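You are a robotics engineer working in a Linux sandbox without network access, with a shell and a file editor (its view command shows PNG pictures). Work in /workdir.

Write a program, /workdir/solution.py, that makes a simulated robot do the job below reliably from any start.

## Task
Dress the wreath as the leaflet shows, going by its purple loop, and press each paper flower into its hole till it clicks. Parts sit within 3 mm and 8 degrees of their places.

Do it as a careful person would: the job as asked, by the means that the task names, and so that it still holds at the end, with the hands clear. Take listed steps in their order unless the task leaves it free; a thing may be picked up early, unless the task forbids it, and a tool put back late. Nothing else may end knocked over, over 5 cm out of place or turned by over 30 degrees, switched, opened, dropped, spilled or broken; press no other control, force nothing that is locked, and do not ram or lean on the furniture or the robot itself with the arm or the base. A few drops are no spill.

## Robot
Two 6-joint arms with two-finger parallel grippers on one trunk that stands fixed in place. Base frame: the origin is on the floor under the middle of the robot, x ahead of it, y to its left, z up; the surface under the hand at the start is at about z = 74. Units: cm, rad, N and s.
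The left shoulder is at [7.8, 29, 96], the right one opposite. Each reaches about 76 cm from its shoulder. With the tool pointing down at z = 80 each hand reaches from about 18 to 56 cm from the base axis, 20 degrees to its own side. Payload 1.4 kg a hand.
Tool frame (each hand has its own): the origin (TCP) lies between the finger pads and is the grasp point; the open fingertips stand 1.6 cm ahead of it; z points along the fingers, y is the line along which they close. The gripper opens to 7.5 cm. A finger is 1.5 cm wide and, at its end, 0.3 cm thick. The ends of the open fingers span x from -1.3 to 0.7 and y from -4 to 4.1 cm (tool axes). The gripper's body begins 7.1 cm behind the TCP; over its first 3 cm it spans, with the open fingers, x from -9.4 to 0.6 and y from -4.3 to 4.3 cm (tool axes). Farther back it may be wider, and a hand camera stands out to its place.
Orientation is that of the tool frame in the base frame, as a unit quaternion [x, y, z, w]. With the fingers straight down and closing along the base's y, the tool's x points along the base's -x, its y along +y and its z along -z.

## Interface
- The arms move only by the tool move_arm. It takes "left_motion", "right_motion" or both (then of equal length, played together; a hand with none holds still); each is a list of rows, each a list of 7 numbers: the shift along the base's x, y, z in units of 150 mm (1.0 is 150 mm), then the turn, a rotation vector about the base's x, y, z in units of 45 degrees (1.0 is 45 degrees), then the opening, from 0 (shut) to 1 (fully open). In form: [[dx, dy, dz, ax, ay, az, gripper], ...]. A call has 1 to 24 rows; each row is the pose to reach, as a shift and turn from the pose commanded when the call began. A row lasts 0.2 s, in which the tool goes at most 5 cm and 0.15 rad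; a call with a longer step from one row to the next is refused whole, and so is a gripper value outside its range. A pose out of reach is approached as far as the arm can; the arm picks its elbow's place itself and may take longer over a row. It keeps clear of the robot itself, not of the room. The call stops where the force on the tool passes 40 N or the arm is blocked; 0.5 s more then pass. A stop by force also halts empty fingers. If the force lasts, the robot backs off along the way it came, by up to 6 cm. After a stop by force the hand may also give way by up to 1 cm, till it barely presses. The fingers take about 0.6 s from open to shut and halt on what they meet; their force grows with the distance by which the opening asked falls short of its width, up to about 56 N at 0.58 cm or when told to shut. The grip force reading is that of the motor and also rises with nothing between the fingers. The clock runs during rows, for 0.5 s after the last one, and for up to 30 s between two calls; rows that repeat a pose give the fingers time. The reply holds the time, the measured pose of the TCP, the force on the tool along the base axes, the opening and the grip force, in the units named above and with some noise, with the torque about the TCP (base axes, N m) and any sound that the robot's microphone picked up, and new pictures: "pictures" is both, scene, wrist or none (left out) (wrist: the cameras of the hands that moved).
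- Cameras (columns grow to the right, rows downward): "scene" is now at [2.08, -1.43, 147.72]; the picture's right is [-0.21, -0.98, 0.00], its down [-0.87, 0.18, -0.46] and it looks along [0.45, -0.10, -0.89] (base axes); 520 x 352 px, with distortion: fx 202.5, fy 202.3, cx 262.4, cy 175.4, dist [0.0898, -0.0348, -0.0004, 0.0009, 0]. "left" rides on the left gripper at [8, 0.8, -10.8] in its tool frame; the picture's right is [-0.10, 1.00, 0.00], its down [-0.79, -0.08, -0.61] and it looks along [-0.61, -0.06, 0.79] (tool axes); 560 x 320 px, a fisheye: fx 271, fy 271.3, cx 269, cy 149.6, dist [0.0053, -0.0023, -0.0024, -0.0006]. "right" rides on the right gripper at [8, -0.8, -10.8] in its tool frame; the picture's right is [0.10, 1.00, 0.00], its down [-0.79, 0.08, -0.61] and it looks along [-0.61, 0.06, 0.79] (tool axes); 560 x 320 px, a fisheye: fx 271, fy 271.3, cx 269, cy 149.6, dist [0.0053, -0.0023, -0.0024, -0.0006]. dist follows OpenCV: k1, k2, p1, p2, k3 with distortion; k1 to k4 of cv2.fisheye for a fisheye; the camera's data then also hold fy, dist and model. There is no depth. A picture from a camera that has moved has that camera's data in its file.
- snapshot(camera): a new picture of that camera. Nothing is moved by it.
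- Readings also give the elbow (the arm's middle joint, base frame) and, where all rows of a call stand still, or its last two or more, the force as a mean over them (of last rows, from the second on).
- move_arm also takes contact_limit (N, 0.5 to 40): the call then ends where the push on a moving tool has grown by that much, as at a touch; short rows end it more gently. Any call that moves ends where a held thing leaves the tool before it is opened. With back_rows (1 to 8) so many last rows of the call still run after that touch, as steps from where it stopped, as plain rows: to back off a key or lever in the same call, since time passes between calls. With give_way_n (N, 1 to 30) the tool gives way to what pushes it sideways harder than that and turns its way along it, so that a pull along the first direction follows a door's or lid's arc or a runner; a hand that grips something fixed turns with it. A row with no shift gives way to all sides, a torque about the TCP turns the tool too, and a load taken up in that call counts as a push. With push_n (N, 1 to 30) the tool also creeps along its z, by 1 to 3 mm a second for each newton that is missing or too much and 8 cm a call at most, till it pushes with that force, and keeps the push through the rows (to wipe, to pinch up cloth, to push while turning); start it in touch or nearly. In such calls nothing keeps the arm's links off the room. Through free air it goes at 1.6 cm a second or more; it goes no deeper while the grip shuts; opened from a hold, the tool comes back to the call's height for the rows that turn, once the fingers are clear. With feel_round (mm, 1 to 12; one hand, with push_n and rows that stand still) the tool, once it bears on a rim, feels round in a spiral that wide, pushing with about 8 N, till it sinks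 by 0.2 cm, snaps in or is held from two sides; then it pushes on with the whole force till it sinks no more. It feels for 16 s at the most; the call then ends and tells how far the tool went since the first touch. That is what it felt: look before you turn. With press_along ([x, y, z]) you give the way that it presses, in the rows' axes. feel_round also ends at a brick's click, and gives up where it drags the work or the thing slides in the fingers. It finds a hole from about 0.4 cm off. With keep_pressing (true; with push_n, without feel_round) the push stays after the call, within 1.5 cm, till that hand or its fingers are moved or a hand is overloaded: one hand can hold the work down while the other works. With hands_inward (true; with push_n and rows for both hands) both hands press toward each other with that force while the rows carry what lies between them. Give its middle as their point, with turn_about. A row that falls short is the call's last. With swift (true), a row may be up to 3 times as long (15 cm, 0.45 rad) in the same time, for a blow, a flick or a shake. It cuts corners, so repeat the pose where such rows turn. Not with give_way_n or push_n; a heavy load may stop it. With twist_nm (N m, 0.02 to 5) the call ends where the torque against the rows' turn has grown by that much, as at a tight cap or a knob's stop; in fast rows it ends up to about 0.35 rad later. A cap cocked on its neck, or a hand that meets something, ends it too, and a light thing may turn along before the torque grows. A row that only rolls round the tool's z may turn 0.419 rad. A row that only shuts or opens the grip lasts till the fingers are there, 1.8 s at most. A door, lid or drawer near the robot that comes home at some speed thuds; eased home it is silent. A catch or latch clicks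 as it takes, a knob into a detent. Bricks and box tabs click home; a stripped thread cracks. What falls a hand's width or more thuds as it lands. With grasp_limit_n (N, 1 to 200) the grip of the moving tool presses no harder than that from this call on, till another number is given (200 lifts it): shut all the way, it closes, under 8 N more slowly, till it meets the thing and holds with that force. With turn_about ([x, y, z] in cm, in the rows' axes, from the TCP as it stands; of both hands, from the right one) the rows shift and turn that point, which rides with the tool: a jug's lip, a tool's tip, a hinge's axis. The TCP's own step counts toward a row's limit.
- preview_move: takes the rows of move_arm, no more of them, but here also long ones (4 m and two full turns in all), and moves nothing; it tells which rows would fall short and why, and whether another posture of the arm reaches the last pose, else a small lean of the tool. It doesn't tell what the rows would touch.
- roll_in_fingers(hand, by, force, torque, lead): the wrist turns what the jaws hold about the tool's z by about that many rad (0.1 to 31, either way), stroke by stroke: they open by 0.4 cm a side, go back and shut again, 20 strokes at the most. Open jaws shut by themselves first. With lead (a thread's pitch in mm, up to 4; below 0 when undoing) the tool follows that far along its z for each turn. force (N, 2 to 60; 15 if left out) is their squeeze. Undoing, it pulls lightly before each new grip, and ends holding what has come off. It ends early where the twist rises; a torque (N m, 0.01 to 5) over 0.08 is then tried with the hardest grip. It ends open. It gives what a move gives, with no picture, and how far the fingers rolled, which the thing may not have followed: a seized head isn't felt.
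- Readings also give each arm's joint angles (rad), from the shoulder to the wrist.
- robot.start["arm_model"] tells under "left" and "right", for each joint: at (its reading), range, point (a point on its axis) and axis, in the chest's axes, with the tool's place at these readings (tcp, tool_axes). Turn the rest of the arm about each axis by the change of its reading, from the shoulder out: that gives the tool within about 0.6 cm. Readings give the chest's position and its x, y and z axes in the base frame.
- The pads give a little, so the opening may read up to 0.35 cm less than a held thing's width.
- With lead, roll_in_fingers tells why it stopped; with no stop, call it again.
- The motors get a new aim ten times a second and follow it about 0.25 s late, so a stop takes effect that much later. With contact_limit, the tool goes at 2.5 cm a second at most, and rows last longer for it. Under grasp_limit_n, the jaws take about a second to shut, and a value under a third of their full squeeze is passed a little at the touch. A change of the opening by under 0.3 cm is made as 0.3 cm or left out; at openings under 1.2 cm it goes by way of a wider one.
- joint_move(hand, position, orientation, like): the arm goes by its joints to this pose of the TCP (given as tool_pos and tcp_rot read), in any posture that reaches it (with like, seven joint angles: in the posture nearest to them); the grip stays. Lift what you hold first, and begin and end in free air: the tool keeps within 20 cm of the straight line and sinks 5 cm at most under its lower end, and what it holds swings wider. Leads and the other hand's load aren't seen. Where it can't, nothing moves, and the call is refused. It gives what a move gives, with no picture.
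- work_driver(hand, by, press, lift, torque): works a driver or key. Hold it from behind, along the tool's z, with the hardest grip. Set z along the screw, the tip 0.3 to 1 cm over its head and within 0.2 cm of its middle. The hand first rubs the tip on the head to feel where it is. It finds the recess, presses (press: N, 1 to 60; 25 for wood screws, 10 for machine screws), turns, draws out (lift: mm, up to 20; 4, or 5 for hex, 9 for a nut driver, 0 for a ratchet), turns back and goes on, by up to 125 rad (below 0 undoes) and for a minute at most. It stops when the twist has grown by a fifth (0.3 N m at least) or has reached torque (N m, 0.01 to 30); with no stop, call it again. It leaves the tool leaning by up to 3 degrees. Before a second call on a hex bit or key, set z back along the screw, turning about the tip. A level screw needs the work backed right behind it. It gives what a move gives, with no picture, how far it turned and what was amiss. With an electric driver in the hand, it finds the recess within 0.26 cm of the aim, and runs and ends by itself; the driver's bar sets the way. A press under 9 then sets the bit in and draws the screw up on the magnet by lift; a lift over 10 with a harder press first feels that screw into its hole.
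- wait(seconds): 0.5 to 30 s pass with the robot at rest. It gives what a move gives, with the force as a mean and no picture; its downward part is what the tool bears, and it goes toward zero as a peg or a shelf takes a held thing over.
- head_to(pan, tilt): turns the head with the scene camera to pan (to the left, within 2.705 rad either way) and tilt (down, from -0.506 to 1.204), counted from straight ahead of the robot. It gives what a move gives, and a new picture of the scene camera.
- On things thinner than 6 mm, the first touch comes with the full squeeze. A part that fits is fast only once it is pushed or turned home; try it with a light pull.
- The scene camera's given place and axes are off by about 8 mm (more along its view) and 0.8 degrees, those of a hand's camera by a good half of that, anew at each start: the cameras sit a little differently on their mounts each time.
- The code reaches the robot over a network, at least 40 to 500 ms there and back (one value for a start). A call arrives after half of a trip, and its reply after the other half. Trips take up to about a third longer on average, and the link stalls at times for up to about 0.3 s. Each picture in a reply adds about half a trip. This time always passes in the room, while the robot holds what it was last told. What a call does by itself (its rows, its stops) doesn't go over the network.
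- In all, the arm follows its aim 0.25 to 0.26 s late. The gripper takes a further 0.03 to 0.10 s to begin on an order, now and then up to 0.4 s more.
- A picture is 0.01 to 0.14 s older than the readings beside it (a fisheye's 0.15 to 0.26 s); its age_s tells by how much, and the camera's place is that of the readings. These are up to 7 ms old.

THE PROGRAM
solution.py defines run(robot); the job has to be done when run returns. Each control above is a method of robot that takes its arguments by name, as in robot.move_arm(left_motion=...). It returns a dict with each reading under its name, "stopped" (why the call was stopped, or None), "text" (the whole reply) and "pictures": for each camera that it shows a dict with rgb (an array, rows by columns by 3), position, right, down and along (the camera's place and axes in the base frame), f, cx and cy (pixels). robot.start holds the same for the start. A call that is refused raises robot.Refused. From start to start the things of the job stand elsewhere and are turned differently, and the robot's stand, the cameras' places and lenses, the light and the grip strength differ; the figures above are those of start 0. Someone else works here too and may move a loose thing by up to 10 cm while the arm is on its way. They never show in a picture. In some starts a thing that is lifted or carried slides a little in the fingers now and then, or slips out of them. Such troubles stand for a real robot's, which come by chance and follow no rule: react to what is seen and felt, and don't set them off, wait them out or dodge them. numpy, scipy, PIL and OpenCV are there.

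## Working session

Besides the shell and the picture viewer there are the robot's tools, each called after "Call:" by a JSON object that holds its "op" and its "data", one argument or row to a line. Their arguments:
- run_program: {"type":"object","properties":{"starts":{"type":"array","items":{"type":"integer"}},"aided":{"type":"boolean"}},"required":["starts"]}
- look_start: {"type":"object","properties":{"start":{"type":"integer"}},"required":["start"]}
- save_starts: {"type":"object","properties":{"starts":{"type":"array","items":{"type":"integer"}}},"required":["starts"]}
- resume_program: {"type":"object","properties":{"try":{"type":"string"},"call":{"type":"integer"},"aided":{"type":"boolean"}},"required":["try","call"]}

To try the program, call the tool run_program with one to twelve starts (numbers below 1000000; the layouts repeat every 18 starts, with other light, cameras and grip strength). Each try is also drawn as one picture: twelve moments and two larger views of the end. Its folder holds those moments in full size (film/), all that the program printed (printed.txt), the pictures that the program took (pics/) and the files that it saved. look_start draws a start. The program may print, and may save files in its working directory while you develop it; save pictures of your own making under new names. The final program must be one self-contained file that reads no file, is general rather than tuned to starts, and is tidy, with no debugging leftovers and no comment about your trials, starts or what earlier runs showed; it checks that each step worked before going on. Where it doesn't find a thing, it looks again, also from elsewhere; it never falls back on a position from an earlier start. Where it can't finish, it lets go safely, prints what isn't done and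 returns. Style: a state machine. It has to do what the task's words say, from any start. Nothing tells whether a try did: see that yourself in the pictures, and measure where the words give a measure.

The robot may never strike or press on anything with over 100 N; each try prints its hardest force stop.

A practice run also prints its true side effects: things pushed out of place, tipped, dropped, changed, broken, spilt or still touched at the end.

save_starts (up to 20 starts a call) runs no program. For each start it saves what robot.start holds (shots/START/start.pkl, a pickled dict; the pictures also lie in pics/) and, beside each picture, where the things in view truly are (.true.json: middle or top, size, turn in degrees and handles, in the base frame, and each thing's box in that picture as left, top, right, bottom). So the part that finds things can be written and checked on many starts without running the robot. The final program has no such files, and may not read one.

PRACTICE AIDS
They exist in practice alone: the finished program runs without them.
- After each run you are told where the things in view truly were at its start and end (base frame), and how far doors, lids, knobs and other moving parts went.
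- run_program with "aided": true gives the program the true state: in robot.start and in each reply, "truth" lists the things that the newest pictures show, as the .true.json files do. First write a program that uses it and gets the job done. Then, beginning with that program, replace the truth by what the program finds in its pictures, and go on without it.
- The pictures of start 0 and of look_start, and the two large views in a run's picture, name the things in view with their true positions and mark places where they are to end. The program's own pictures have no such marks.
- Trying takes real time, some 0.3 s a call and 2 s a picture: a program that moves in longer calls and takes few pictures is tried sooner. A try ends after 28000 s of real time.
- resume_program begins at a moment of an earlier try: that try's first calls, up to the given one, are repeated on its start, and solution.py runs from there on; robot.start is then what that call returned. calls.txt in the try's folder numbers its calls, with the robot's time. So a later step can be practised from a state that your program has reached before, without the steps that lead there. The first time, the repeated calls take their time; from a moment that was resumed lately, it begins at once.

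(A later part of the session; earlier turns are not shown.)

View /workdir/v/m0.png

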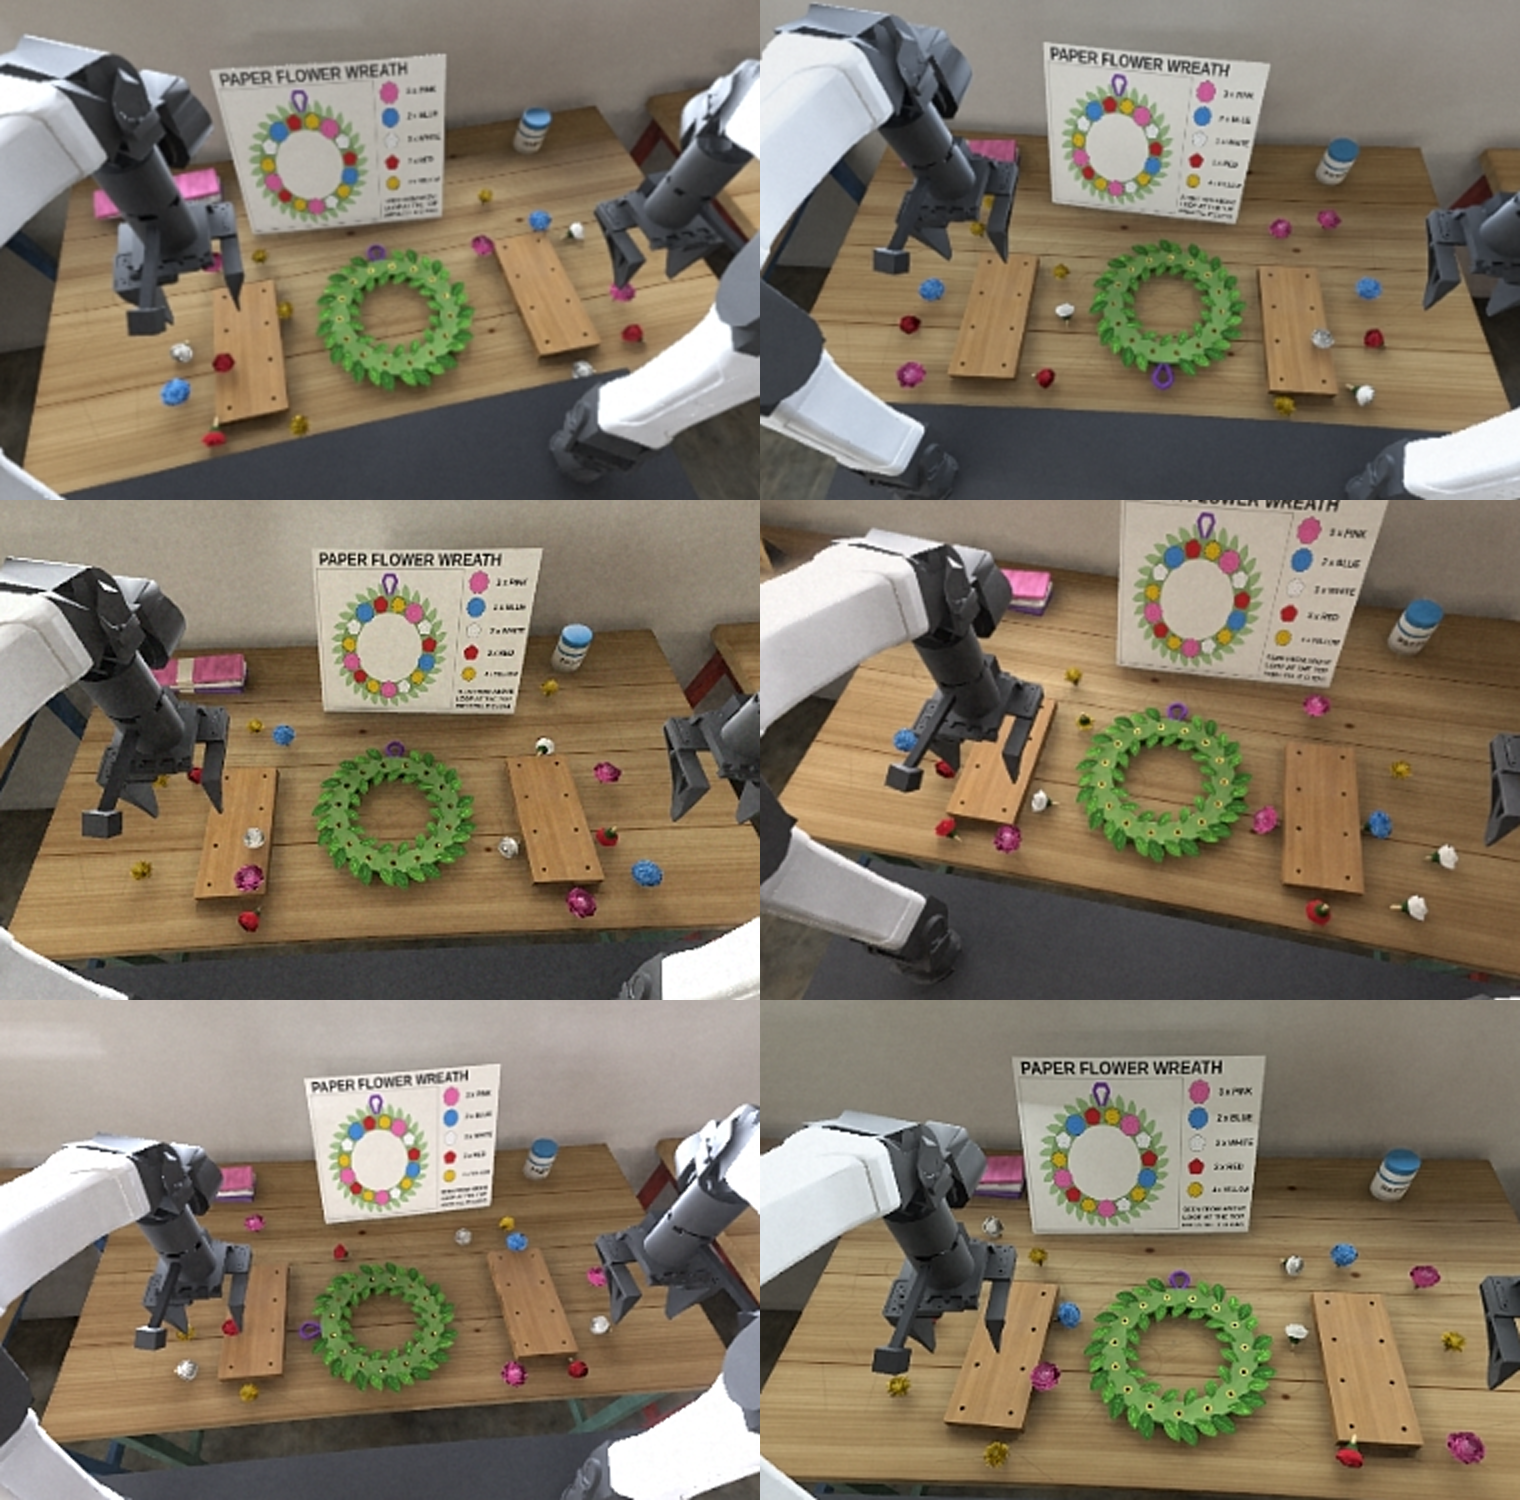

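View /workdir/v/m1.png

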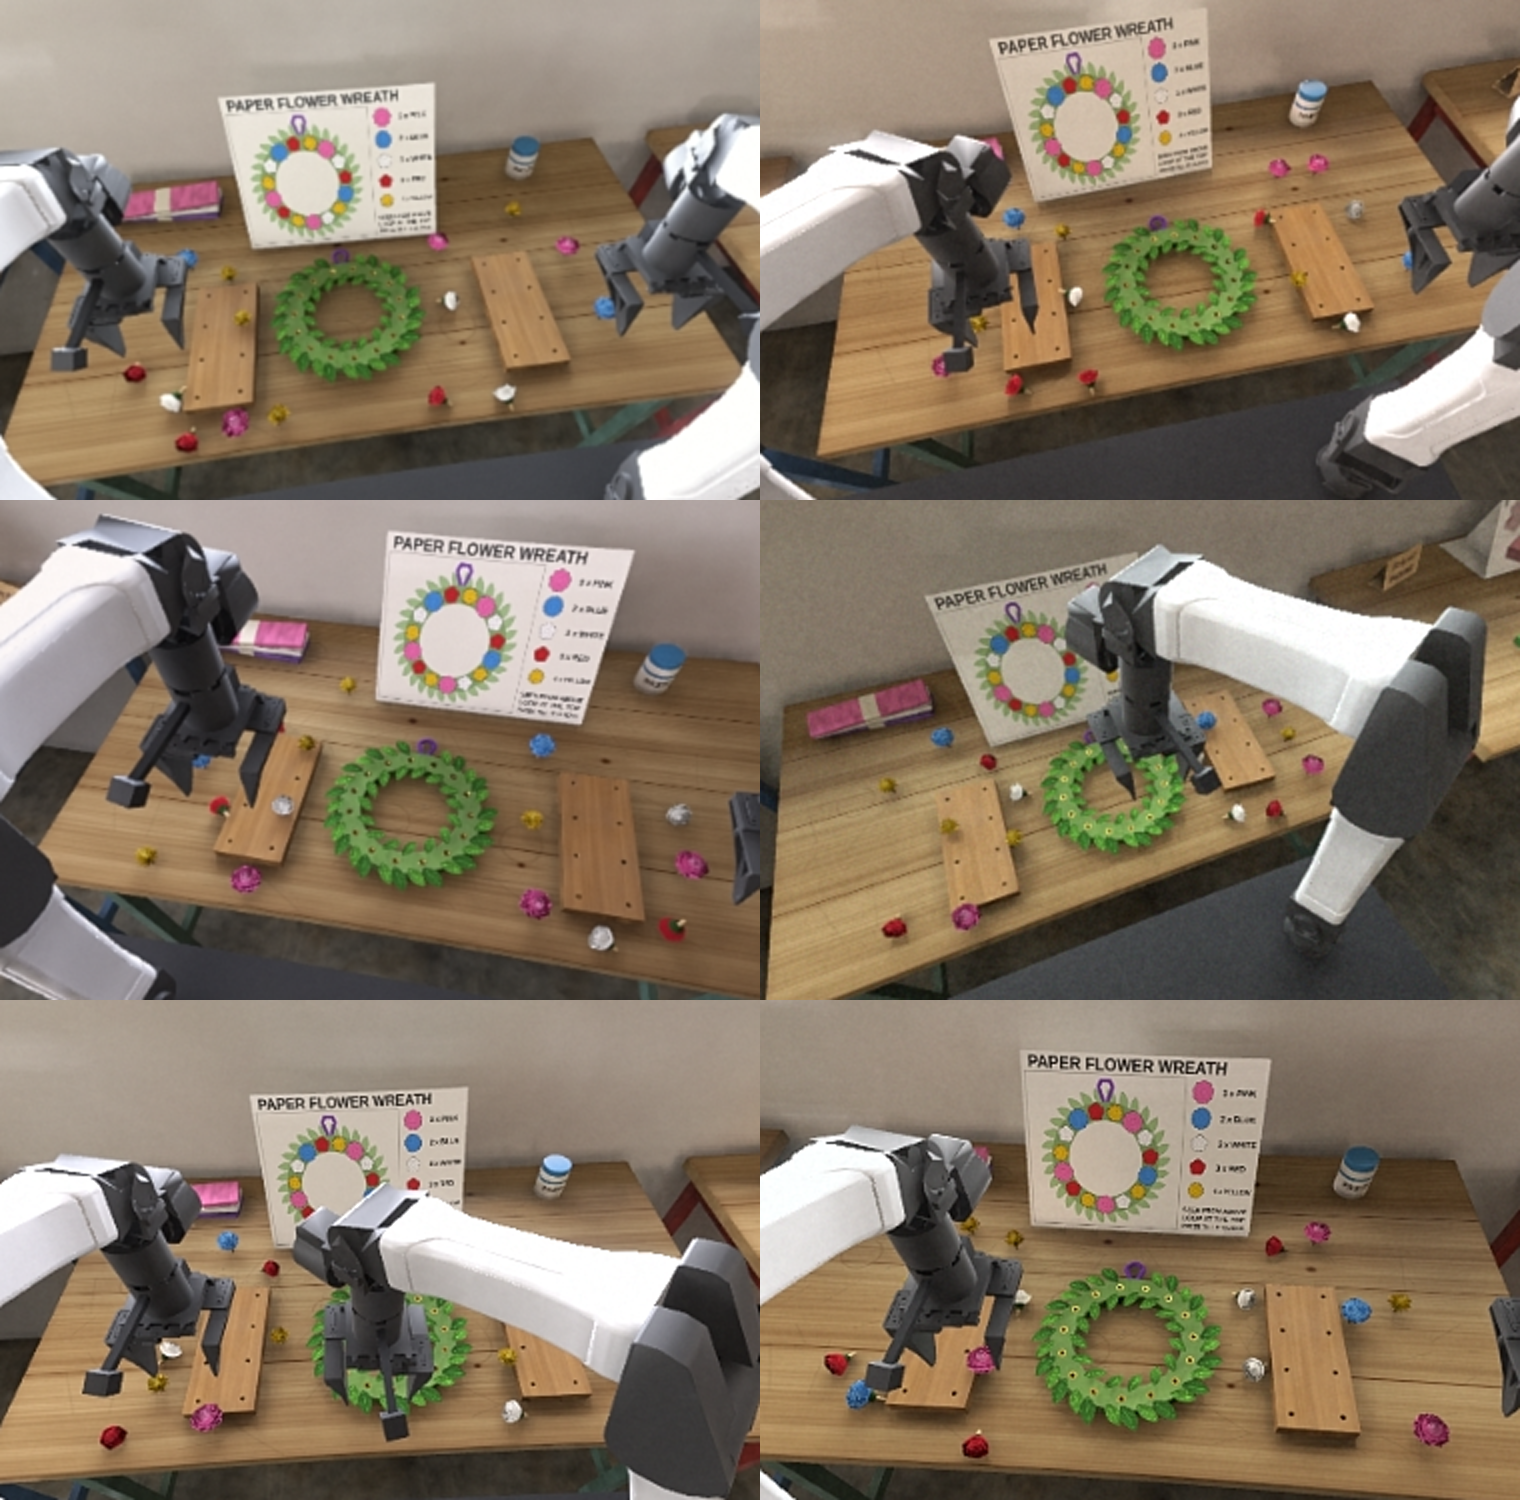

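View /workdir/v/m2.png

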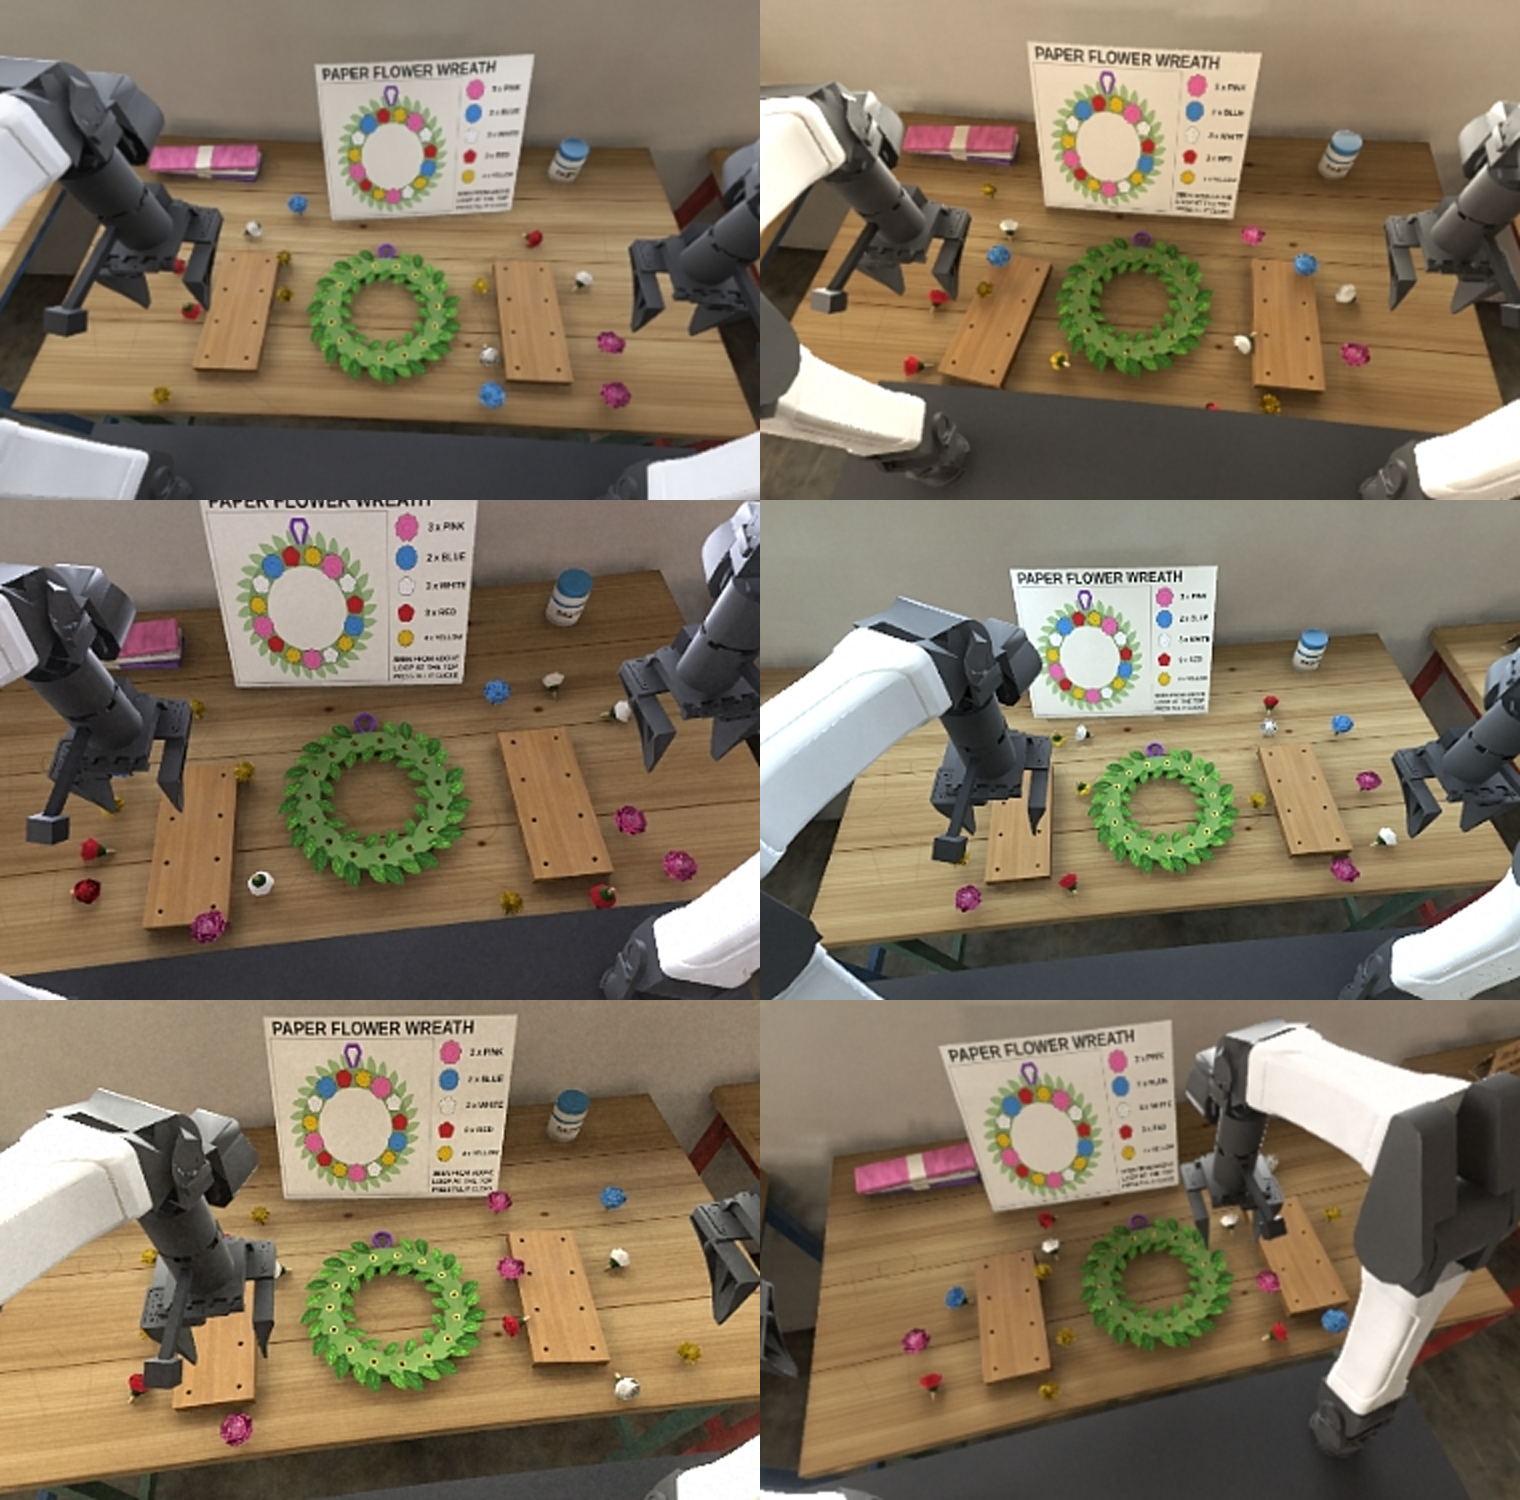

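```bash
cd /workdir; cat > v/tr.py <<'E'
import json,pickle,numpy as np
def truth(s):
    T={}
    for c in ['scene','left','right']:
        for t in json.load(open(f'/workdir/shots/{s}/pics/000_{c}.true.json'))['things']:
            T[(t['name'],tuple(t['centre']))]=t
    return list(T.values())
E
python3 -c "
import sys; sys.path.insert(0,'v')
from tr import *
import collections
C=collections.Counter()
P=[]
for s in range(18):
    T=truth(s); row=[]
    for t in T:
        if 'leafy' in t['name']: continue
        C[(t['name'][:5],t['tilt'],t['centre'][2])]+=1
        x,y,z=t['centre']
        sh=np.array([7.8,29*np.sign(y)])
        P.append((np.hypot(x-sh[0],y-sh[1]),s,t['name'][:5],x,y,t['tilt'],t['yaw']))
        if t['tilt']>0: row.append(f\"{t['name'][0]}{t['tilt']}\")
    print(s,len(T),sorted(row))
for k in sorted(C): print(k,C[k])
P.sort()
for p in P[:12]+P[-25:]: print(p)
print(min(p[3] for p in P),max(p[3] for p in P),min(p[4] for p in P),max(p[4] for p in P))
"

```

```text
0 16 ['r102', 'r63', 'r63', 'r63', 'r63']
1 16 ['r63', 'r63', 'r63', 'r63', 'r63']
2 16 ['r102', 'r180', 'r63', 'r63', 'r63']
3 16 ['c180', 'c180', 'h56', 'p56', 'r180', 'r63', 'r63', 'r63', 'r63', 'r63']
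4 16 ['r63', 'r63', 'r63', 'r63', 'r63']
5 16 ['h56', 'r101', 'r63', 'r63', 'r63', 'r63', 'r63']
6 16 ['r100', 'r63', 'r63', 'r63', 'r63', 'r63']
7 16 ['c4', 'r101', 'r101', 'r63', 'r63', 'r63', 'r64']
8 16 ['r101', 'r101', 'r180', 'r63', 'r63']
9 16 ['r63', 'r63', 'r63', 'r63', 'r63', 'r63']
10 16 ['r63', 'r63', 'r63', 'r63', 'r63', 'r63']
11 16 ['h56', 'r63', 'r63', 'r63', 'r63', 'r63', 'r63']
12 16 ['r180', 'r63', 'r63', 'r63', 'r63', 'r63']
13 16 ['c114', 'r100', 'r63', 'r63', 'r63', 'r63', 'r63']
14 16 ['r180', 'r180', 'r63', 'r63', 'r63', 'r63']
15 16 ['c155', 'c180', 'r63', 'r63', 'r63', 'r63', 'r63', 'r63']
16 16 ['r101', 'r63', 'r63', 'r63', 'r63', 'r63']
17 16 ['h56', 'r63', 'r63', 'r63', 'r63', 'r63', 'r63']
('chrys', 0, 76.2) 62
('chrys', 0, 77.0) 4
('chrys', 4, 77.0) 1
('chrys', 114, 76.1) 1
('chrys', 155, 76.3) 1
('chrys', 180, 76.2) 3
('hydra', 0, 76.6) 27
('hydra', 0, 77.4) 5
('hydra', 56, 75.6) 4
('peony', 0, 76.5) 52
('peony', 0, 77.3) 1
('peony', 56, 75.5) 1
('rose ', 0, 77.1) 5
('rose ', 63, 75.2) 86
('rose ', 64, 75.2) 1
('rose ', 100, 76.2) 2
('rose ', 101, 76.2) 6
('rose ', 102, 76.2) 2
('rose ', 180, 76.3) 6
(np.float64(14.270599146496968), 14, 'rose ', 20.4, -35.7, 180, 159.0)
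(np.float64(14.408677940741127), 1, 'chrys', 20.9, -23.0, 0, 24.0)
(np.float64(14.612323566086262), 14, 'chrys', 20.4, -21.6, 0, 100.0)
(np.float64(15.618578680533002), 14, 'peony', 21.5, 21.5, 0, 87.0)
(np.float64(16.14837453120282), 0, 'rose ', 22.4, 22.1, 102, 170.0)
(np.float64(16.43471934655411), 13, 'chrys', 20.1, -18.1, 0, 67.0)
(np.float64(16.78868666691948), 2, 'peony', 24.3, -32.1, 0, 175.0)
(np.float64(17.463103962354456), 5, 'chrys', 24.2, 23.0, 0, 6.0)
(np.float64(17.702542190318315), 3, 'peony', 25.5, 29.3, 0, 165.0)
(np.float64(18.117670931993437), 17, 'rose ', 25.7, -31.8, 63, 93.0)
(np.float64(18.20247235954501), 3, 'rose ', 24.0, -20.7, 180, -177.0)
(np.float64(18.350476833041693), 0, 'rose ', 19.3, -43.3, 63, -95.0)
(np.float64(59.86250913551821), 6, 'hydra', 67.4, 34.6, 0, -114.0)
(np.float64(60.09201278040203), 10, 'hydra', 67.7, -24.2, 0, -13.0)
(np.float64(60.122541529779), 7, 'chrys', 62.2, 3.4, 0, 116.0)
(np.float64(60.517848606836644), 4, 'chrys', 67.8, -36.9, 0, 25.0)
(np.float64(60.528753497821185), 12, 'hydra', 68.0, 22.7, 0, 85.0)
(np.float64(61.17728336564153), 17, 'rose ', 66.3, -46.9, 63, -68.0)
(np.float64(61.18365794883467), 7, 'hydra', 66.8, 12.8, 0, -57.0)
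(np.float64(61.31247833842635), 5, 'rose ', 68.9, 34.1, 63, 48.0)
(np.float64(61.455024204697864), 4, 'rose ', 63.2, 2.4, 63, -94.0)
(np.float64(61.55558463697669), 15, 'chrys', 67.5, 14.0, 180, 0.0)
(np.float64(61.63262123259078), 16, 'hydra', 65.1, -51.7, 0, 160.0)
(np.float64(62.6709661645646), 11, 'rose ', 69.7, -19.2, 63, -79.0)
(np.float64(63.26365465257283), 11, 'chrys', 70.3, 38.8, 0, 84.0)
(np.float64(63.741979887669004), 16, 'chrys', 69.8, 14.2, 0, -112.0)
(np.float64(64.16112530185237), 7, 'peony', 69.5, -46.6, 0, 5.0)
(np.float64(64.17491721848967), 11, 'peony', 71.9, -25.9, 0, -84.0)
(np.float64(64.20280367709809), 10, 'hydra', 72.0, 29.6, 0, 166.0)
(np.float64(64.29961119633617), 4, 'peony', 71.8, 22.8, 0, -41.0)
(np.float64(64.61184102004833), 15, 'rose ', 68.8, 7.7, 63, -91.0)
(np.float64(65.03698947522095), 9, 'hydra', 71.9, 18.0, 0, -129.0)
(np.float64(65.30941739136861), 6, 'chrys', 72.4, -38.6, 0, 82.0)
(np.float64(65.56294685262401), 2, 'chrys', 72.7, -38.3, 0, -4.0)
(np.float64(65.80045592547212), 15, 'rose ', 73.1, -37.1, 63, 162.0)
(np.float64(66.46773653435176), 7, 'peony', 68.8, -55.4, 0, 145.0)
(np.float64(67.94115100585212), 8, 'chrys', 75.4, 22.2, 0, 65.0)
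17.9 75.4 -63.5 52.8
```

```bash
mkdir -p /workdir/dev; cd /workdir; cat > dev/base0.py <<'E'
import pickle, time
import numpy as np, cv2
from scipy.spatial.transform import Rotation as Rot
DOWN=np.array([[-1.,0,0],[0,1,0],[0,0,-1]])
def ori(head=0,tilt=0,roll=0):
    "heading of lean (deg), lean (deg, camera low), roll about own z"
    return Rot.from_euler('z',head,degrees=True).as_matrix()@Rot.from_euler('y',-tilt,degrees=True).as_matrix()@DOWN@Rot.from_euler('z',roll,degrees=True).as_matrix()
class X:
    def __init__(s,robot):
        s.r=robot; s.log=[('start',{},robot.start,0)]; s.last=robot.start
        s.cmd={h:(np.array(robot.start[h+'_tool_pos'],float),Rot.from_quat(robot.start[h+'_tcp_rot']).as_matrix()) for h in('left','right')}
        s.g={h:min(1,robot.start[h+'_opening']/7.5) for h in('left','right')}
    def call(s,name,verbose=False,**k):
        t=time.time()
        try: r=getattr(s.r,name)(**k)
        except s.r.Refused as e:
            print('REFUSED',name,e); return None
        s.log.append((name,k,r,{h:s.cmd[h] for h in s.cmd}))
        if 'left_tool_pos' in r: s.last=r
        if verbose: print('>>',name,round(time.time()-t,2),'s\n',r['text'],'\nkeys',list(r))
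        return r
    def pose(s,h): return np.array(s.last[h+'_tool_pos'],float),Rot.from_quat(s.last[h+'_tcp_rot']).as_matrix()
    def go(s,h,p=None,R=None,g=None,step=3.,hold=0,verbose=False,**k):
        p0,R0=s.cmd[h]
        p=p0 if p is None else np.array(p,float); R=R0 if R is None else R
        if g is not None: s.g[h]=g
        rv=Rot.from_matrix(R@R0.T).as_rotvec()
        n=int(max(1,np.ceil(np.linalg.norm(p-p0)/step),np.ceil(np.linalg.norm(rv)/0.13)))
        if n+hold>24:
            s.go(h,(p+p0)/2,Rot.from_rotvec(rv/2).as_matrix()@R0,step=step)
            return s.go(h,p,R,step=step,hold=hold,verbose=verbose,**k)
        rows=[[*((p-p0)*i/n/15),*(rv*i/n/(np.pi/4)),s.g[h]] for i in range(1,n+1)]
        rows+=[rows[-1]]*hold
        s.cmd[h]=(p,R)
        r=s.call('move_arm',verbose,**{h+'_motion':[[float(x) for x in q] for q in rows]},**k)
        s.report(h,r); return r
    def jm(s,h,p,R,verbose=False):
        old=s.cmd[h]; s.cmd[h]=(np.array(p,float),R)
        r=s.call('joint_move',verbose,hand=h,position=[float(x) for x in p],orientation=[float(x) for x in Rot.from_matrix(R).as_quat()])
        if r is None: s.cmd[h]=old
        else: s.report(h,r)
        return r
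    def report(s,h,r):
        if r is None: return
        pm,Rm=s.pose(h); p,R=s.cmd[h]
        extra=[l for l in r['text'].split('\n') if not l.startswith(('left_','right_','chest','head pan','clock','pictures'))]
        print(len(s.log)-1,h,'t',r['clock'],'cmd',p.round(2),'err',(pm-p).round(2),'rot',np.degrees(Rot.from_matrix(Rm@R.T).as_rotvec()).round(1),'F',r[h+'_wrist_force'],'open',r[h+'_opening'],r[h+'_gripper_force'],r['stopped'] or '',extra or '')
    def save(s): pickle.dump(s.log,open('log.pkl','wb'))
E
cat > dev/e1.py <<'E'
def run(robot):
    x=X(robot)
    try:
        x.go('right',[30,-52,90],ori(),verbose=True,pictures='wrist')
        x.call('snapshot',True,camera='right')
        x.call('preview_move',True,right_motion=[[3,0,0,0,0,0,1]])
        x.jm('right',[32.5,-55.5,83],ori(),verbose=True)
        x.call('snapshot',camera='right')
        x.go('right',[32.5,-55.5,81.5],ori(0,30),pictures='wrist')
        x.go('right',[30,-55.5,80],ori(0,45),pictures='both')
        x.go('right',[30,-55.5,86],ori(0,0))
        x.go('right',[23.9,-55.2,81],ori(0,0),pictures='wrist')
        x.go('right',[23.9,-55.2,81],ori(-60,20),pictures='wrist')
        x.go('right',[23.9,-55.2,81],ori(0,30),pictures='wrist')
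        x.go('right',[30,-50,95],ori(0,0))
        x.go('left',[39,-5,88],ori(-30,20),pictures='wrist')
        x.go('left',[36,-5,81],ori(-30,20),pictures='wrist')
        x.go('left',[36,-5,88],ori(-30,20),g=0,hold=3,pictures='wrist')
        x.go('left',[36,-5,88],ori(-30,20),g=.5,hold=3,pictures='wrist')
        x.go('left',[36,10,95],ori(0,0),g=1)
        x.call('head_to',True,pan=0.3,tilt=1.0)
    finally: x.save()
E
cat dev/base0.py dev/e1.py > solution.py
```

```text
(no output)
```

Call:
{"op": "run_program", "data": {
  "starts": [0],
  "aided": true
}}

```text
start 0: the program ran to its end; ended at 28 s after 18 calls; force stops 0; side effects: none; picture: runs/003_start0/film.png
truly, at the start (base frame, cm): leafy wreath ring middle [39.1, -11.9, 75.2], turned -88.0 degrees; peony head middle [55.8, 21.3, 76.5], turned 144.0 degrees; rose head middle [49.1, -53.8, 75.2], turned 94.0 degrees; chrysanthemum head middle [62.0, -38.4, 76.2], turned 137.0 degrees; hydrangea head middle [30.1, 27.7, 76.6], turned -4.0 degrees; rose head middle [23.9, -55.2, 75.2], turned -127.0 degrees; rose head middle [39.2, 27.6, 75.2], turned -9.0 degrees; peony head middle [48.7, -33.1, 76.5], turned -136.0 degrees; chrysanthemum head middle [20.1, 8.4, 76.2], turned -178.0 degrees; rose head middle [33.3, 19.7, 77.1], turned -90.0 degrees; hydrangea head middle [52.2, -47.0, 76.6], turned 178.0 degrees; rose head middle [19.3, -43.3, 75.2], turned -95.0 degrees; chrysanthemum head middle [56.0, 12.2, 76.2], turned -117.0 degrees; peony head middle [32.5, -55.5, 76.5], turned -72.0 degrees; rose head middle [22.4, 22.1, 76.2], turned 170.0 degrees; chrysanthemum head middle [42.6, 8.5, 76.2], turned 31.0 degrees
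truly, at the end (base frame, cm): leafy wreath ring middle [31.9, -8.0, 75.2], turned -88.0 degrees; peony head middle [55.8, 21.3, 76.5], turned 144.0 degrees; rose head middle [49.1, -53.8, 75.2], turned 94.0 degrees; chrysanthemum head middle [62.0, -38.4, 76.2], turned 137.0 degrees; hydrangea head middle [30.1, 27.7, 76.6], turned -4.0 degrees; rose head middle [23.9, -55.2, 75.2], turned -127.0 degrees; rose head middle [39.2, 27.6, 75.2], turned -9.0 degrees; peony head middle [48.7, -33.1, 76.5], turned -136.0 degrees; chrysanthemum head middle [20.1, 8.4, 76.2], turned -178.0 degrees; rose head middle [33.3, 19.7, 77.1], turned -90.0 degrees; hydrangea head middle [52.2, -47.0, 76.6], turned 178.0 degrees; rose head middle [19.3, -43.3, 75.2], turned -95.0 degrees; chrysanthemum head middle [56.0, 12.2, 76.2], turned -117.0 degrees; peony head middle [32.5, -55.5, 76.5], turned -72.0 degrees; rose head middle [22.4, 22.1, 76.2], turned 170.0 degrees; chrysanthemum head middle [42.6, 8.5, 76.2], turned 31.0 degrees
  ["right joints allow a turn about the tool's z of: [2.094, -2.269]"]
11 right t 14.8 cmd [ 23.9 -55.2  81. ] err [-0.12 -0.08 -0.04] rot [-0.7  0.9 -2.2] F [0.0, 7.0, 0.7] open 7.5 0.0  ["right joints allow a turn about the tool's z of: [3.316, -1.047]"]
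12 right t 16.7 cmd [ 30. -50.  95.] err [ 0.93 -0.33 -0.14] rot [-0.5 -3.6  1.3] F [-5.3, 2.3, -1.7] open 7.5 0.0  ["right joints allow a turn about the tool's z of: [2.793, -1.396]"]
13 left t 19.2 cmd [39. -5. 88.] err [-0.74  0.73  0.16] rot [0.2 2.1 1.1] F [-7.1, 8.2, -3.1] open 7.5 0.0  ["left joints allow a turn about the tool's z of: [2.443, -1.745]"]
14 left t 20.6 cmd [36. -5. 81.] err [0.08 0.08 1.06] rot [-0.1  0.7 -0.9] F [0.8, 0.8, 2.2] open 7.5 0.0  ["left joints allow a turn about the tool's z of: [2.443, -1.745]"]
15 left t 22.5 cmd [36. -5. 88.] err [-0.06  0.22 -1.43] rot [ 0.9  1.4 -0.4] F [-0.6, 1.9, -3.4] open 0.0 38.9  ["left joints allow a turn about the tool's z of: [2.443, -1.745]"]
16 left t 24.3 cmd [36. -5. 88.] err [-0.09  0.23 -1.37] rot [ 1.   1.4 -0.4] F [-1.1, 1.8, -4.3] open 3.8 0.1  ["left joints allow a turn about the tool's z of: [2.443, -1.745]"]
17 left t 26.3 cmd [36. 10. 95.] err [ 0.42  0.18 -1.71] rot [ 1.5  0.3 -1.5] F [1.1, -0.2, -3.3] open 7.5 0.0  ["left joints allow a turn about the tool's z of: [2.618, -1.571]"]
>> head_to 2.0 s
 clock: 27.8
left_tool_pos: [36.05, 10.32, 93.42]
left_tcp_rot: [0.009, 1.0, 0.015, -0.012]
left_wrist_force: [0.0, 0.1, -4.2]
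left_wrist_torque: [0.01, -0.14, -0.05]
left_opening: 7.5
left_gripper_force: 0.0
left_joint angles: [0.527, 0.532, 0.0, 1.337, 1.309, 1.585, 0.51]
left_elbow: [19.31, 22.3, 118.8]
right_tool_pos: [30.01, -49.87, 95.0]
right_tcp_rot: [-0.003, 1.0, 0.002, 0.01]
right_wrist_force: [-5.3, 2.6, -2.0]
right_wrist_torque: [0.02, -0.12, 0.04]
right_opening: 7.5
right_gripper_force: 0.2
right_joint angles: [-0.616, 0.278, 0.0, 1.623, 1.227, 1.557, -0.623]
right_elbow: [13.48, -35.3, 121.39]
chest position: [0.0, 0.01, 96.0]
chest axes: [[1.0, 0.0, 0.0], [0.0, 1.0, 0.0], [0.0, 0.0, 1.0]]
head pan, tilt: [0.3, 1.0] 
keys ['stopped', 'text', 'clock', 'left_tool_pos', 'left_tcp_rot', 'left_wrist_force', 'left_wrist_torque', 'left_opening', 'left_gripper_force', 'left_joint angles', 'left_elbow', 'right_tool_pos', 'right_tcp_rot', 'right_wrist_force', 'right_wrist_torque', 'right_opening', 'right_gripper_force', 'right_joint angles', 'right_elbow', 'chest position', 'chest axes', 'head pan, tilt', 'truth', 'pictures']
```

Call:
{"op": "save_starts", "data": {
  "starts": [18,19,1000,54321]
}}

```text
shots/18: start.pkl, pics/000_scene.true.json, pics/000_right.true.json, pics/000_left.true.json
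shots/19: start.pkl, pics/000_scene.true.json, pics/000_right.true.json, pics/000_left.true.json
shots/1000: start.pkl, pics/000_scene.true.json, pics/000_right.true.json, pics/000_left.true.json
shots/54321: start.pkl, pics/000_scene.true.json, pics/000_right.true.json, pics/000_left.true.json
```

```bash
cd /workdir; ls -R runs/003_start0 | head -70; cat runs/003_start0/printed.txt | cut -c1-260 | head -130; cat runs/003_start0/calls.txt | cut -c1-200; python3 -c "
import sys; sys.path.insert(0,'v')
from tr import *
for s in [0,18,1000,10,54321,15]:
    print(s,s%18,sorted((t['centre'],t['tilt']) for t in truth(s))[:5])
"
```

```text
runs/003_start0:
calls.txt
film
film.png
log.pkl
pics
printed.txt
solution.py

runs/003_start0/film:
00_0s.png
01_6s.png
02_6s.png
03_12s.png
04_12s.png
05_19s.png
06_19s.png
07_24s.png
08_24s.png
09_28s.png
10_28s.png
11_28s.png

runs/003_start0/pics:
000_left.json
000_left.png
000_right.json
000_right.png
000_scene.json
000_scene.png
001_right.json
001_right.png
002_right.json
002_right.png
005_right.json
005_right.png
006_right.json
006_right.png
007_right.json
007_right.png
007_scene.json
007_scene.png
009_right.json
009_right.png
010_right.json
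010_right.png
012_right.json
012_right.png
014_left.json
014_left.png
016_left.json
016_left.png
017_left.json
017_left.png
018_left.json
018_left.png
021_scene.json
021_scene.png
>> move_arm 2.28 s
 clock: 1.2
left_tool_pos: [30.3, 14.0, 102.04]
left_tcp_rot: [0.004, 1.0, -0.006, -0.003]
left_wrist_force: [0.4, -0.5, 0.8]
left_wrist_torque: [0.0, 0.03, 0.01]
left_opening: 7.5
left_gripper_force: 0.0
left_joint angles: [0.503, 0.229, 0.0, 1.41, 1.501, 1.557, 0.494]
left_elbow: [12.99, 26.19, 121.7]
right_tool_pos: [29.06, -51.11, 90.21]
right_tcp_rot: [0.005, 1.0, 0.004, -0.013]
right_wrist_force: [-4.6, 3.5, -1.7]
right_wrist_torque: [0.03, 0.12, -0.09]
right_opening: 7.5
right_gripper_force: 0.0
right_joint angles: [-0.651, 0.347, 0.0, 1.733, 1.087, 1.581, -0.639]
right_elbow: [14.71, -36.71, 120.82]
right joints allow a turn about the tool's z of: [2.793, -1.396]
chest position: [0.0, 0.01, 96.0]
chest axes: [[1.0, 0.0, 0.0], [0.0, 1.0, 0.0], [0.0, 0.0, 1.0]]
head pan, tilt: [-0.209, 1.094] 
keys ['stopped', 'text', 'clock', 'left_tool_pos', 'left_tcp_rot', 'left_wrist_force', 'left_wrist_torque', 'left_opening', 'left_gripper_force', 'left_joint angles', 'left_elbow', 'right_tool_pos', 'right_tcp_rot', 'right_wrist_force', 'right_wrist_torque', '
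1 right t 1.2 cmd [ 30. -52.  90.] err [-0.94  0.89  0.21] rot [ 0.5  1.5 -0.6] F [-4.6, 3.5, -1.7] open 7.5 0.0  ["right joints allow a turn about the tool's z of: [2.793, -1.396]"]
>> snapshot 1.34 s
 taken 
keys ['stopped', 'text', 'taken', 'truth', 'pictures']
>> preview_move 0.29 s
 right hand would fall short: row 1 (row 1: joint 4 at its end (1 is at the shoulder); short by 28.6 cm and 0.0 rad; no clear posture reaches the last pose from here) 
keys ['stopped', 'text', 'right hand would fall short', 'truth', 'pictures']
>> joint_move 0.89 s
 clock: 2.8
left_tool_pos: [30.3, 14.0, 102.04]
left_tcp_rot: [0.004, 1.0, -0.006, -0.003]
left_wrist_force: [0.4, -0.3, -0.3]
left_wrist_torque: [-0.03, -0.04, 0.0]
left_opening: 7.5
left_gripper_force: 0.1
left_joint angles: [0.503, 0.229, 0.0, 1.41, 1.501, 1.557, 0.494]
left_elbow: [12.99, 26.19, 121.7]
right_tool_pos: [31.39, -54.39, 82.86]
right_tcp_rot: [0.004, 1.0, 0.012, -0.023]
right_wrist_force: [-5.3, 6.0, -1.3]
right_wrist_torque: [0.0, 0.06, -0.04]
right_opening: 7.5
right_gripper_force: 0.0
right_joint angles: [-0.682, 0.606, 0.0, 1.656, 0.929, 1.581, -0.674]
right_elbow: [19.2, -40.7, 117.71]
chest position: [0.0, 0.01, 96.0]
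chest axes: [[1.0, 0.0, 0.0], [0.0, 1.0, 0.0], [0.0, 0.0, 1.0]]
head pan, tilt: [-0.209, 1.094] 
keys ['stopped', 'text', 'clock', 'left_tool_pos', 'left_tcp_rot', 'left_wrist_force', 'left_wrist_torque', 'left_opening', 'left_gripper_force', 'left_joint angles', 'left_elbow', 'right_tool_pos', 'right_tcp_rot', 'right_wrist_force', 'right_wrist_torque', '
4 right t 2.8 cmd [ 32.5 -55.5  83. ] err [-1.11  1.11 -0.14] rot [ 1.4  2.6 -0.5] F [-5.3, 6.0, -1.3] open 7.5 0.0  
6 right t 4.7 cmd [ 32.5 -55.5  81.5] err [-1.    0.44 -0.89] rot [ 1.7  3.9 -1.1] F [4.3, -4.6, -1.3] open 7.5 0.0  ["right joints allow a turn about the tool's z of: [2.967, -1.222]"]
7 right t 6.1 cmd [ 30.  -55.5  80. ] err [-0.87  0.42 -1.02] rot [ 2.3  3.6 -1.3] F [2.6, -4.4, -2.2] open 7.5 0.0  ["right joints allow a turn about the tool's z of: [3.142, -1.047]"]
8 right t 8.3 cmd [ 30.  -55.5  86. ] err [ 0.8  -0.46  0.11] rot [-0.7 -3.3  0.7] F [-5.1, 4.4, -0.8] open 7.5 0.1  ["right joints allow a turn about the tool's z of: [2.967, -1.222]"]
9 right t 9.6 cmd [ 23.9 -55.2  81. ] err [-0.29  1.12 -0.59] rot [ 2.7  1.8 -0.8] F [4.5, -3.9, -2.5] open 7.5 0.1  ["right joints allow a turn about the tool's z of: [3.142, -1.222]"]
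10 right t 12.2 cmd [ 23.9 -55.2  81. ] err [ 0.08  0.48 -0.38] rot [1.8 1.  2.5] F [4.7, -4.1, -1.2] open 7.5 0.0  ["right joints allow a turn about the tool's z of: [2.094, -2.269]"]
11 right t 14.8 cmd [ 23.9 -55.2  81. ] err [-0.12 -0.08 -0.04] rot [-0.7  0.9 -2.2] F [0.0, 7.0, 0.7] open 7.5 0.0  ["right joints allow a turn about the tool's z of: [3.316, -1.047]"]
12 right t 16.7 cmd [ 30. -50.  95.] err [ 0.93 -0.33 -0.14] rot [-0.5 -3.6  1.3] F [-5.3, 2.3, -1.7] open 7.5 0.0  ["right joints allow a turn about the tool's z of: [2.793, -1.396]"]
13 left t 19.2 cmd [39. -5. 88.] err [-0.74  0.73  0.16] rot [0.2 2.1 1.1] F [-7.1, 8.2, -3.1] open 7.5 0.0  ["left joints allow a turn about the tool's z of: [2.443, -1.745]"]
14 left t 20.6 cmd [36. -5. 81.] err [0.08 0.08 1.06] rot [-0.1  0.7 -0.9] F [0.8, 0.8, 2.2] open 7.5 0.0  ["left joints allow a turn about the tool's z of: [2.443, -1.745]"]
15 left t 22.5 cmd [36. -5. 88.] err [-0.06  0.22 -1.43] rot [ 0.9  1.4 -0.4] F [-0.6, 1.9, -3.4] open 0.0 38.9  ["left joints allow a turn about the tool's z of: [2.443, -1.745]"]
16 left t 24.3 cmd [36. -5. 88.] err [-0.09  0.23 -1.37] rot [ 1.   1.4 -0.4] F [-1.1, 1.8, -4.3] open 3.8 0.1  ["left joints allow a turn about the tool's z of: [2.443, -1.745]"]
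17 left t 26.3 cmd [36. 10. 95.] err [ 0.42  0.18 -1.71] rot [ 1.5  0.3 -1.5] F [1.1, -0.2, -3.3] open 7.5 0.0  ["left joints allow a turn about the tool's z of: [2.618, -1.571]"]
>> head_to 2.0 s
 clock: 27.8
left_tool_pos: [36.05, 10.32, 93.42]
left_tcp_rot: [0.009, 1.0, 0.015, -0.012]
left_wrist_force: [0.0, 0.1, -4.2]
left_wrist_torque: [0.01, -0.14, -0.05]
left_opening: 7.5
left_gripper_force: 0.0
left_joint angles: [0.527, 0.532, 0.0, 1.337, 1.309, 1.585, 0.51]
left_elbow: [19.31, 22.3, 118.8]
right_tool_pos: [30.01, -49.87, 95.0]
right_tcp_rot: [-0.003, 1.0, 0.002, 0.01]
right_wrist_force: [-5.3, 2.6, -2.0]
right_wrist_torque: [0.02, -0.12, 0.04]
right_opening: 7.5
right_gripper_force: 0.2
right_joint angles: [-0.616, 0.278, 0.0, 1.623, 1.227, 1.557, -0.623]
right_elbow: [13.48, -35.3, 121.39]
chest position: [0.0, 0.01, 96.0]
chest axes: [[1.0, 0.0, 0.0], [0.0, 1.0, 0.0], [0.0, 0.0, 1.0]]
head pan, tilt: [0.3, 1.0] 
keys ['stopped', 'text', 'clock', 'left_tool_pos', 'left_tcp_rot', 'left_wrist_force', 'left_wrist_torque', 'left_opening', 'left_gripper_force', 'left_joint angles', 'left_elbow', 'right_tool_pos', 'right_tcp_rot', 'right_wrist_force', 'right_wrist_torque', '
1 1.2 s move_arm
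2 1.5 s snapshot
3 1.7 s preview_move
4 2.8 s joint_move
5 2.9 s snapshot
6 4.7 s move_arm
7 6.1 s move_arm
8 8.3 s move_arm
9 9.6 s move_arm
10 12.2 s move_arm
11 14.8 s move_arm
12 16.7 s move_arm
13 19.2 s move_arm
14 20.6 s move_arm
15 22.5 s move_arm
16 24.3 s move_arm
17 26.3 s move_arm
18 27.8 s head_to
0 0 [([19.3, -43.3, 75.2], 63), ([20.1, 8.4, 76.2], 0), ([22.4, 22.1, 76.2], 102), ([23.9, -55.2, 75.2], 63), ([30.1, 27.7, 76.6], 0)]
18 0 [([19.3, -43.3, 75.2], 63), ([20.1, 8.4, 76.2], 0), ([22.4, 22.1, 76.2], 102), ([23.8, -55.2, 75.2], 63), ([30.1, 27.7, 76.6], 0)]
1000 10 [([31.1, -24.7, 75.2], 63), ([31.4, 43.1, 75.2], 63), ([32.4, 27.1, 76.5], 0), ([39.4, 36.9, 76.2], 0), ([39.7, -44.5, 75.2], 63)]
10 10 [([31.1, -24.7, 75.2], 63), ([31.4, 43.1, 75.2], 63), ([32.4, 27.1, 76.5], 0), ([39.4, 36.9, 76.2], 0), ([39.7, -44.6, 75.2], 63)]
54321 15 [([29.0, -38.9, 76.5], 0), ([30.2, 28.7, 76.5], 0), ([31.7, 11.2, 75.2], 63), ([35.6, -49.6, 75.2], 63), ([38.7, 31.6, 76.2], 0)]
15 15 [([29.0, -38.9, 76.5], 0), ([30.2, 28.7, 76.5], 0), ([31.7, 11.2, 75.2], 63), ([35.6, -49.6, 75.2], 63), ([38.7, 31.6, 76.2], 0)]
```

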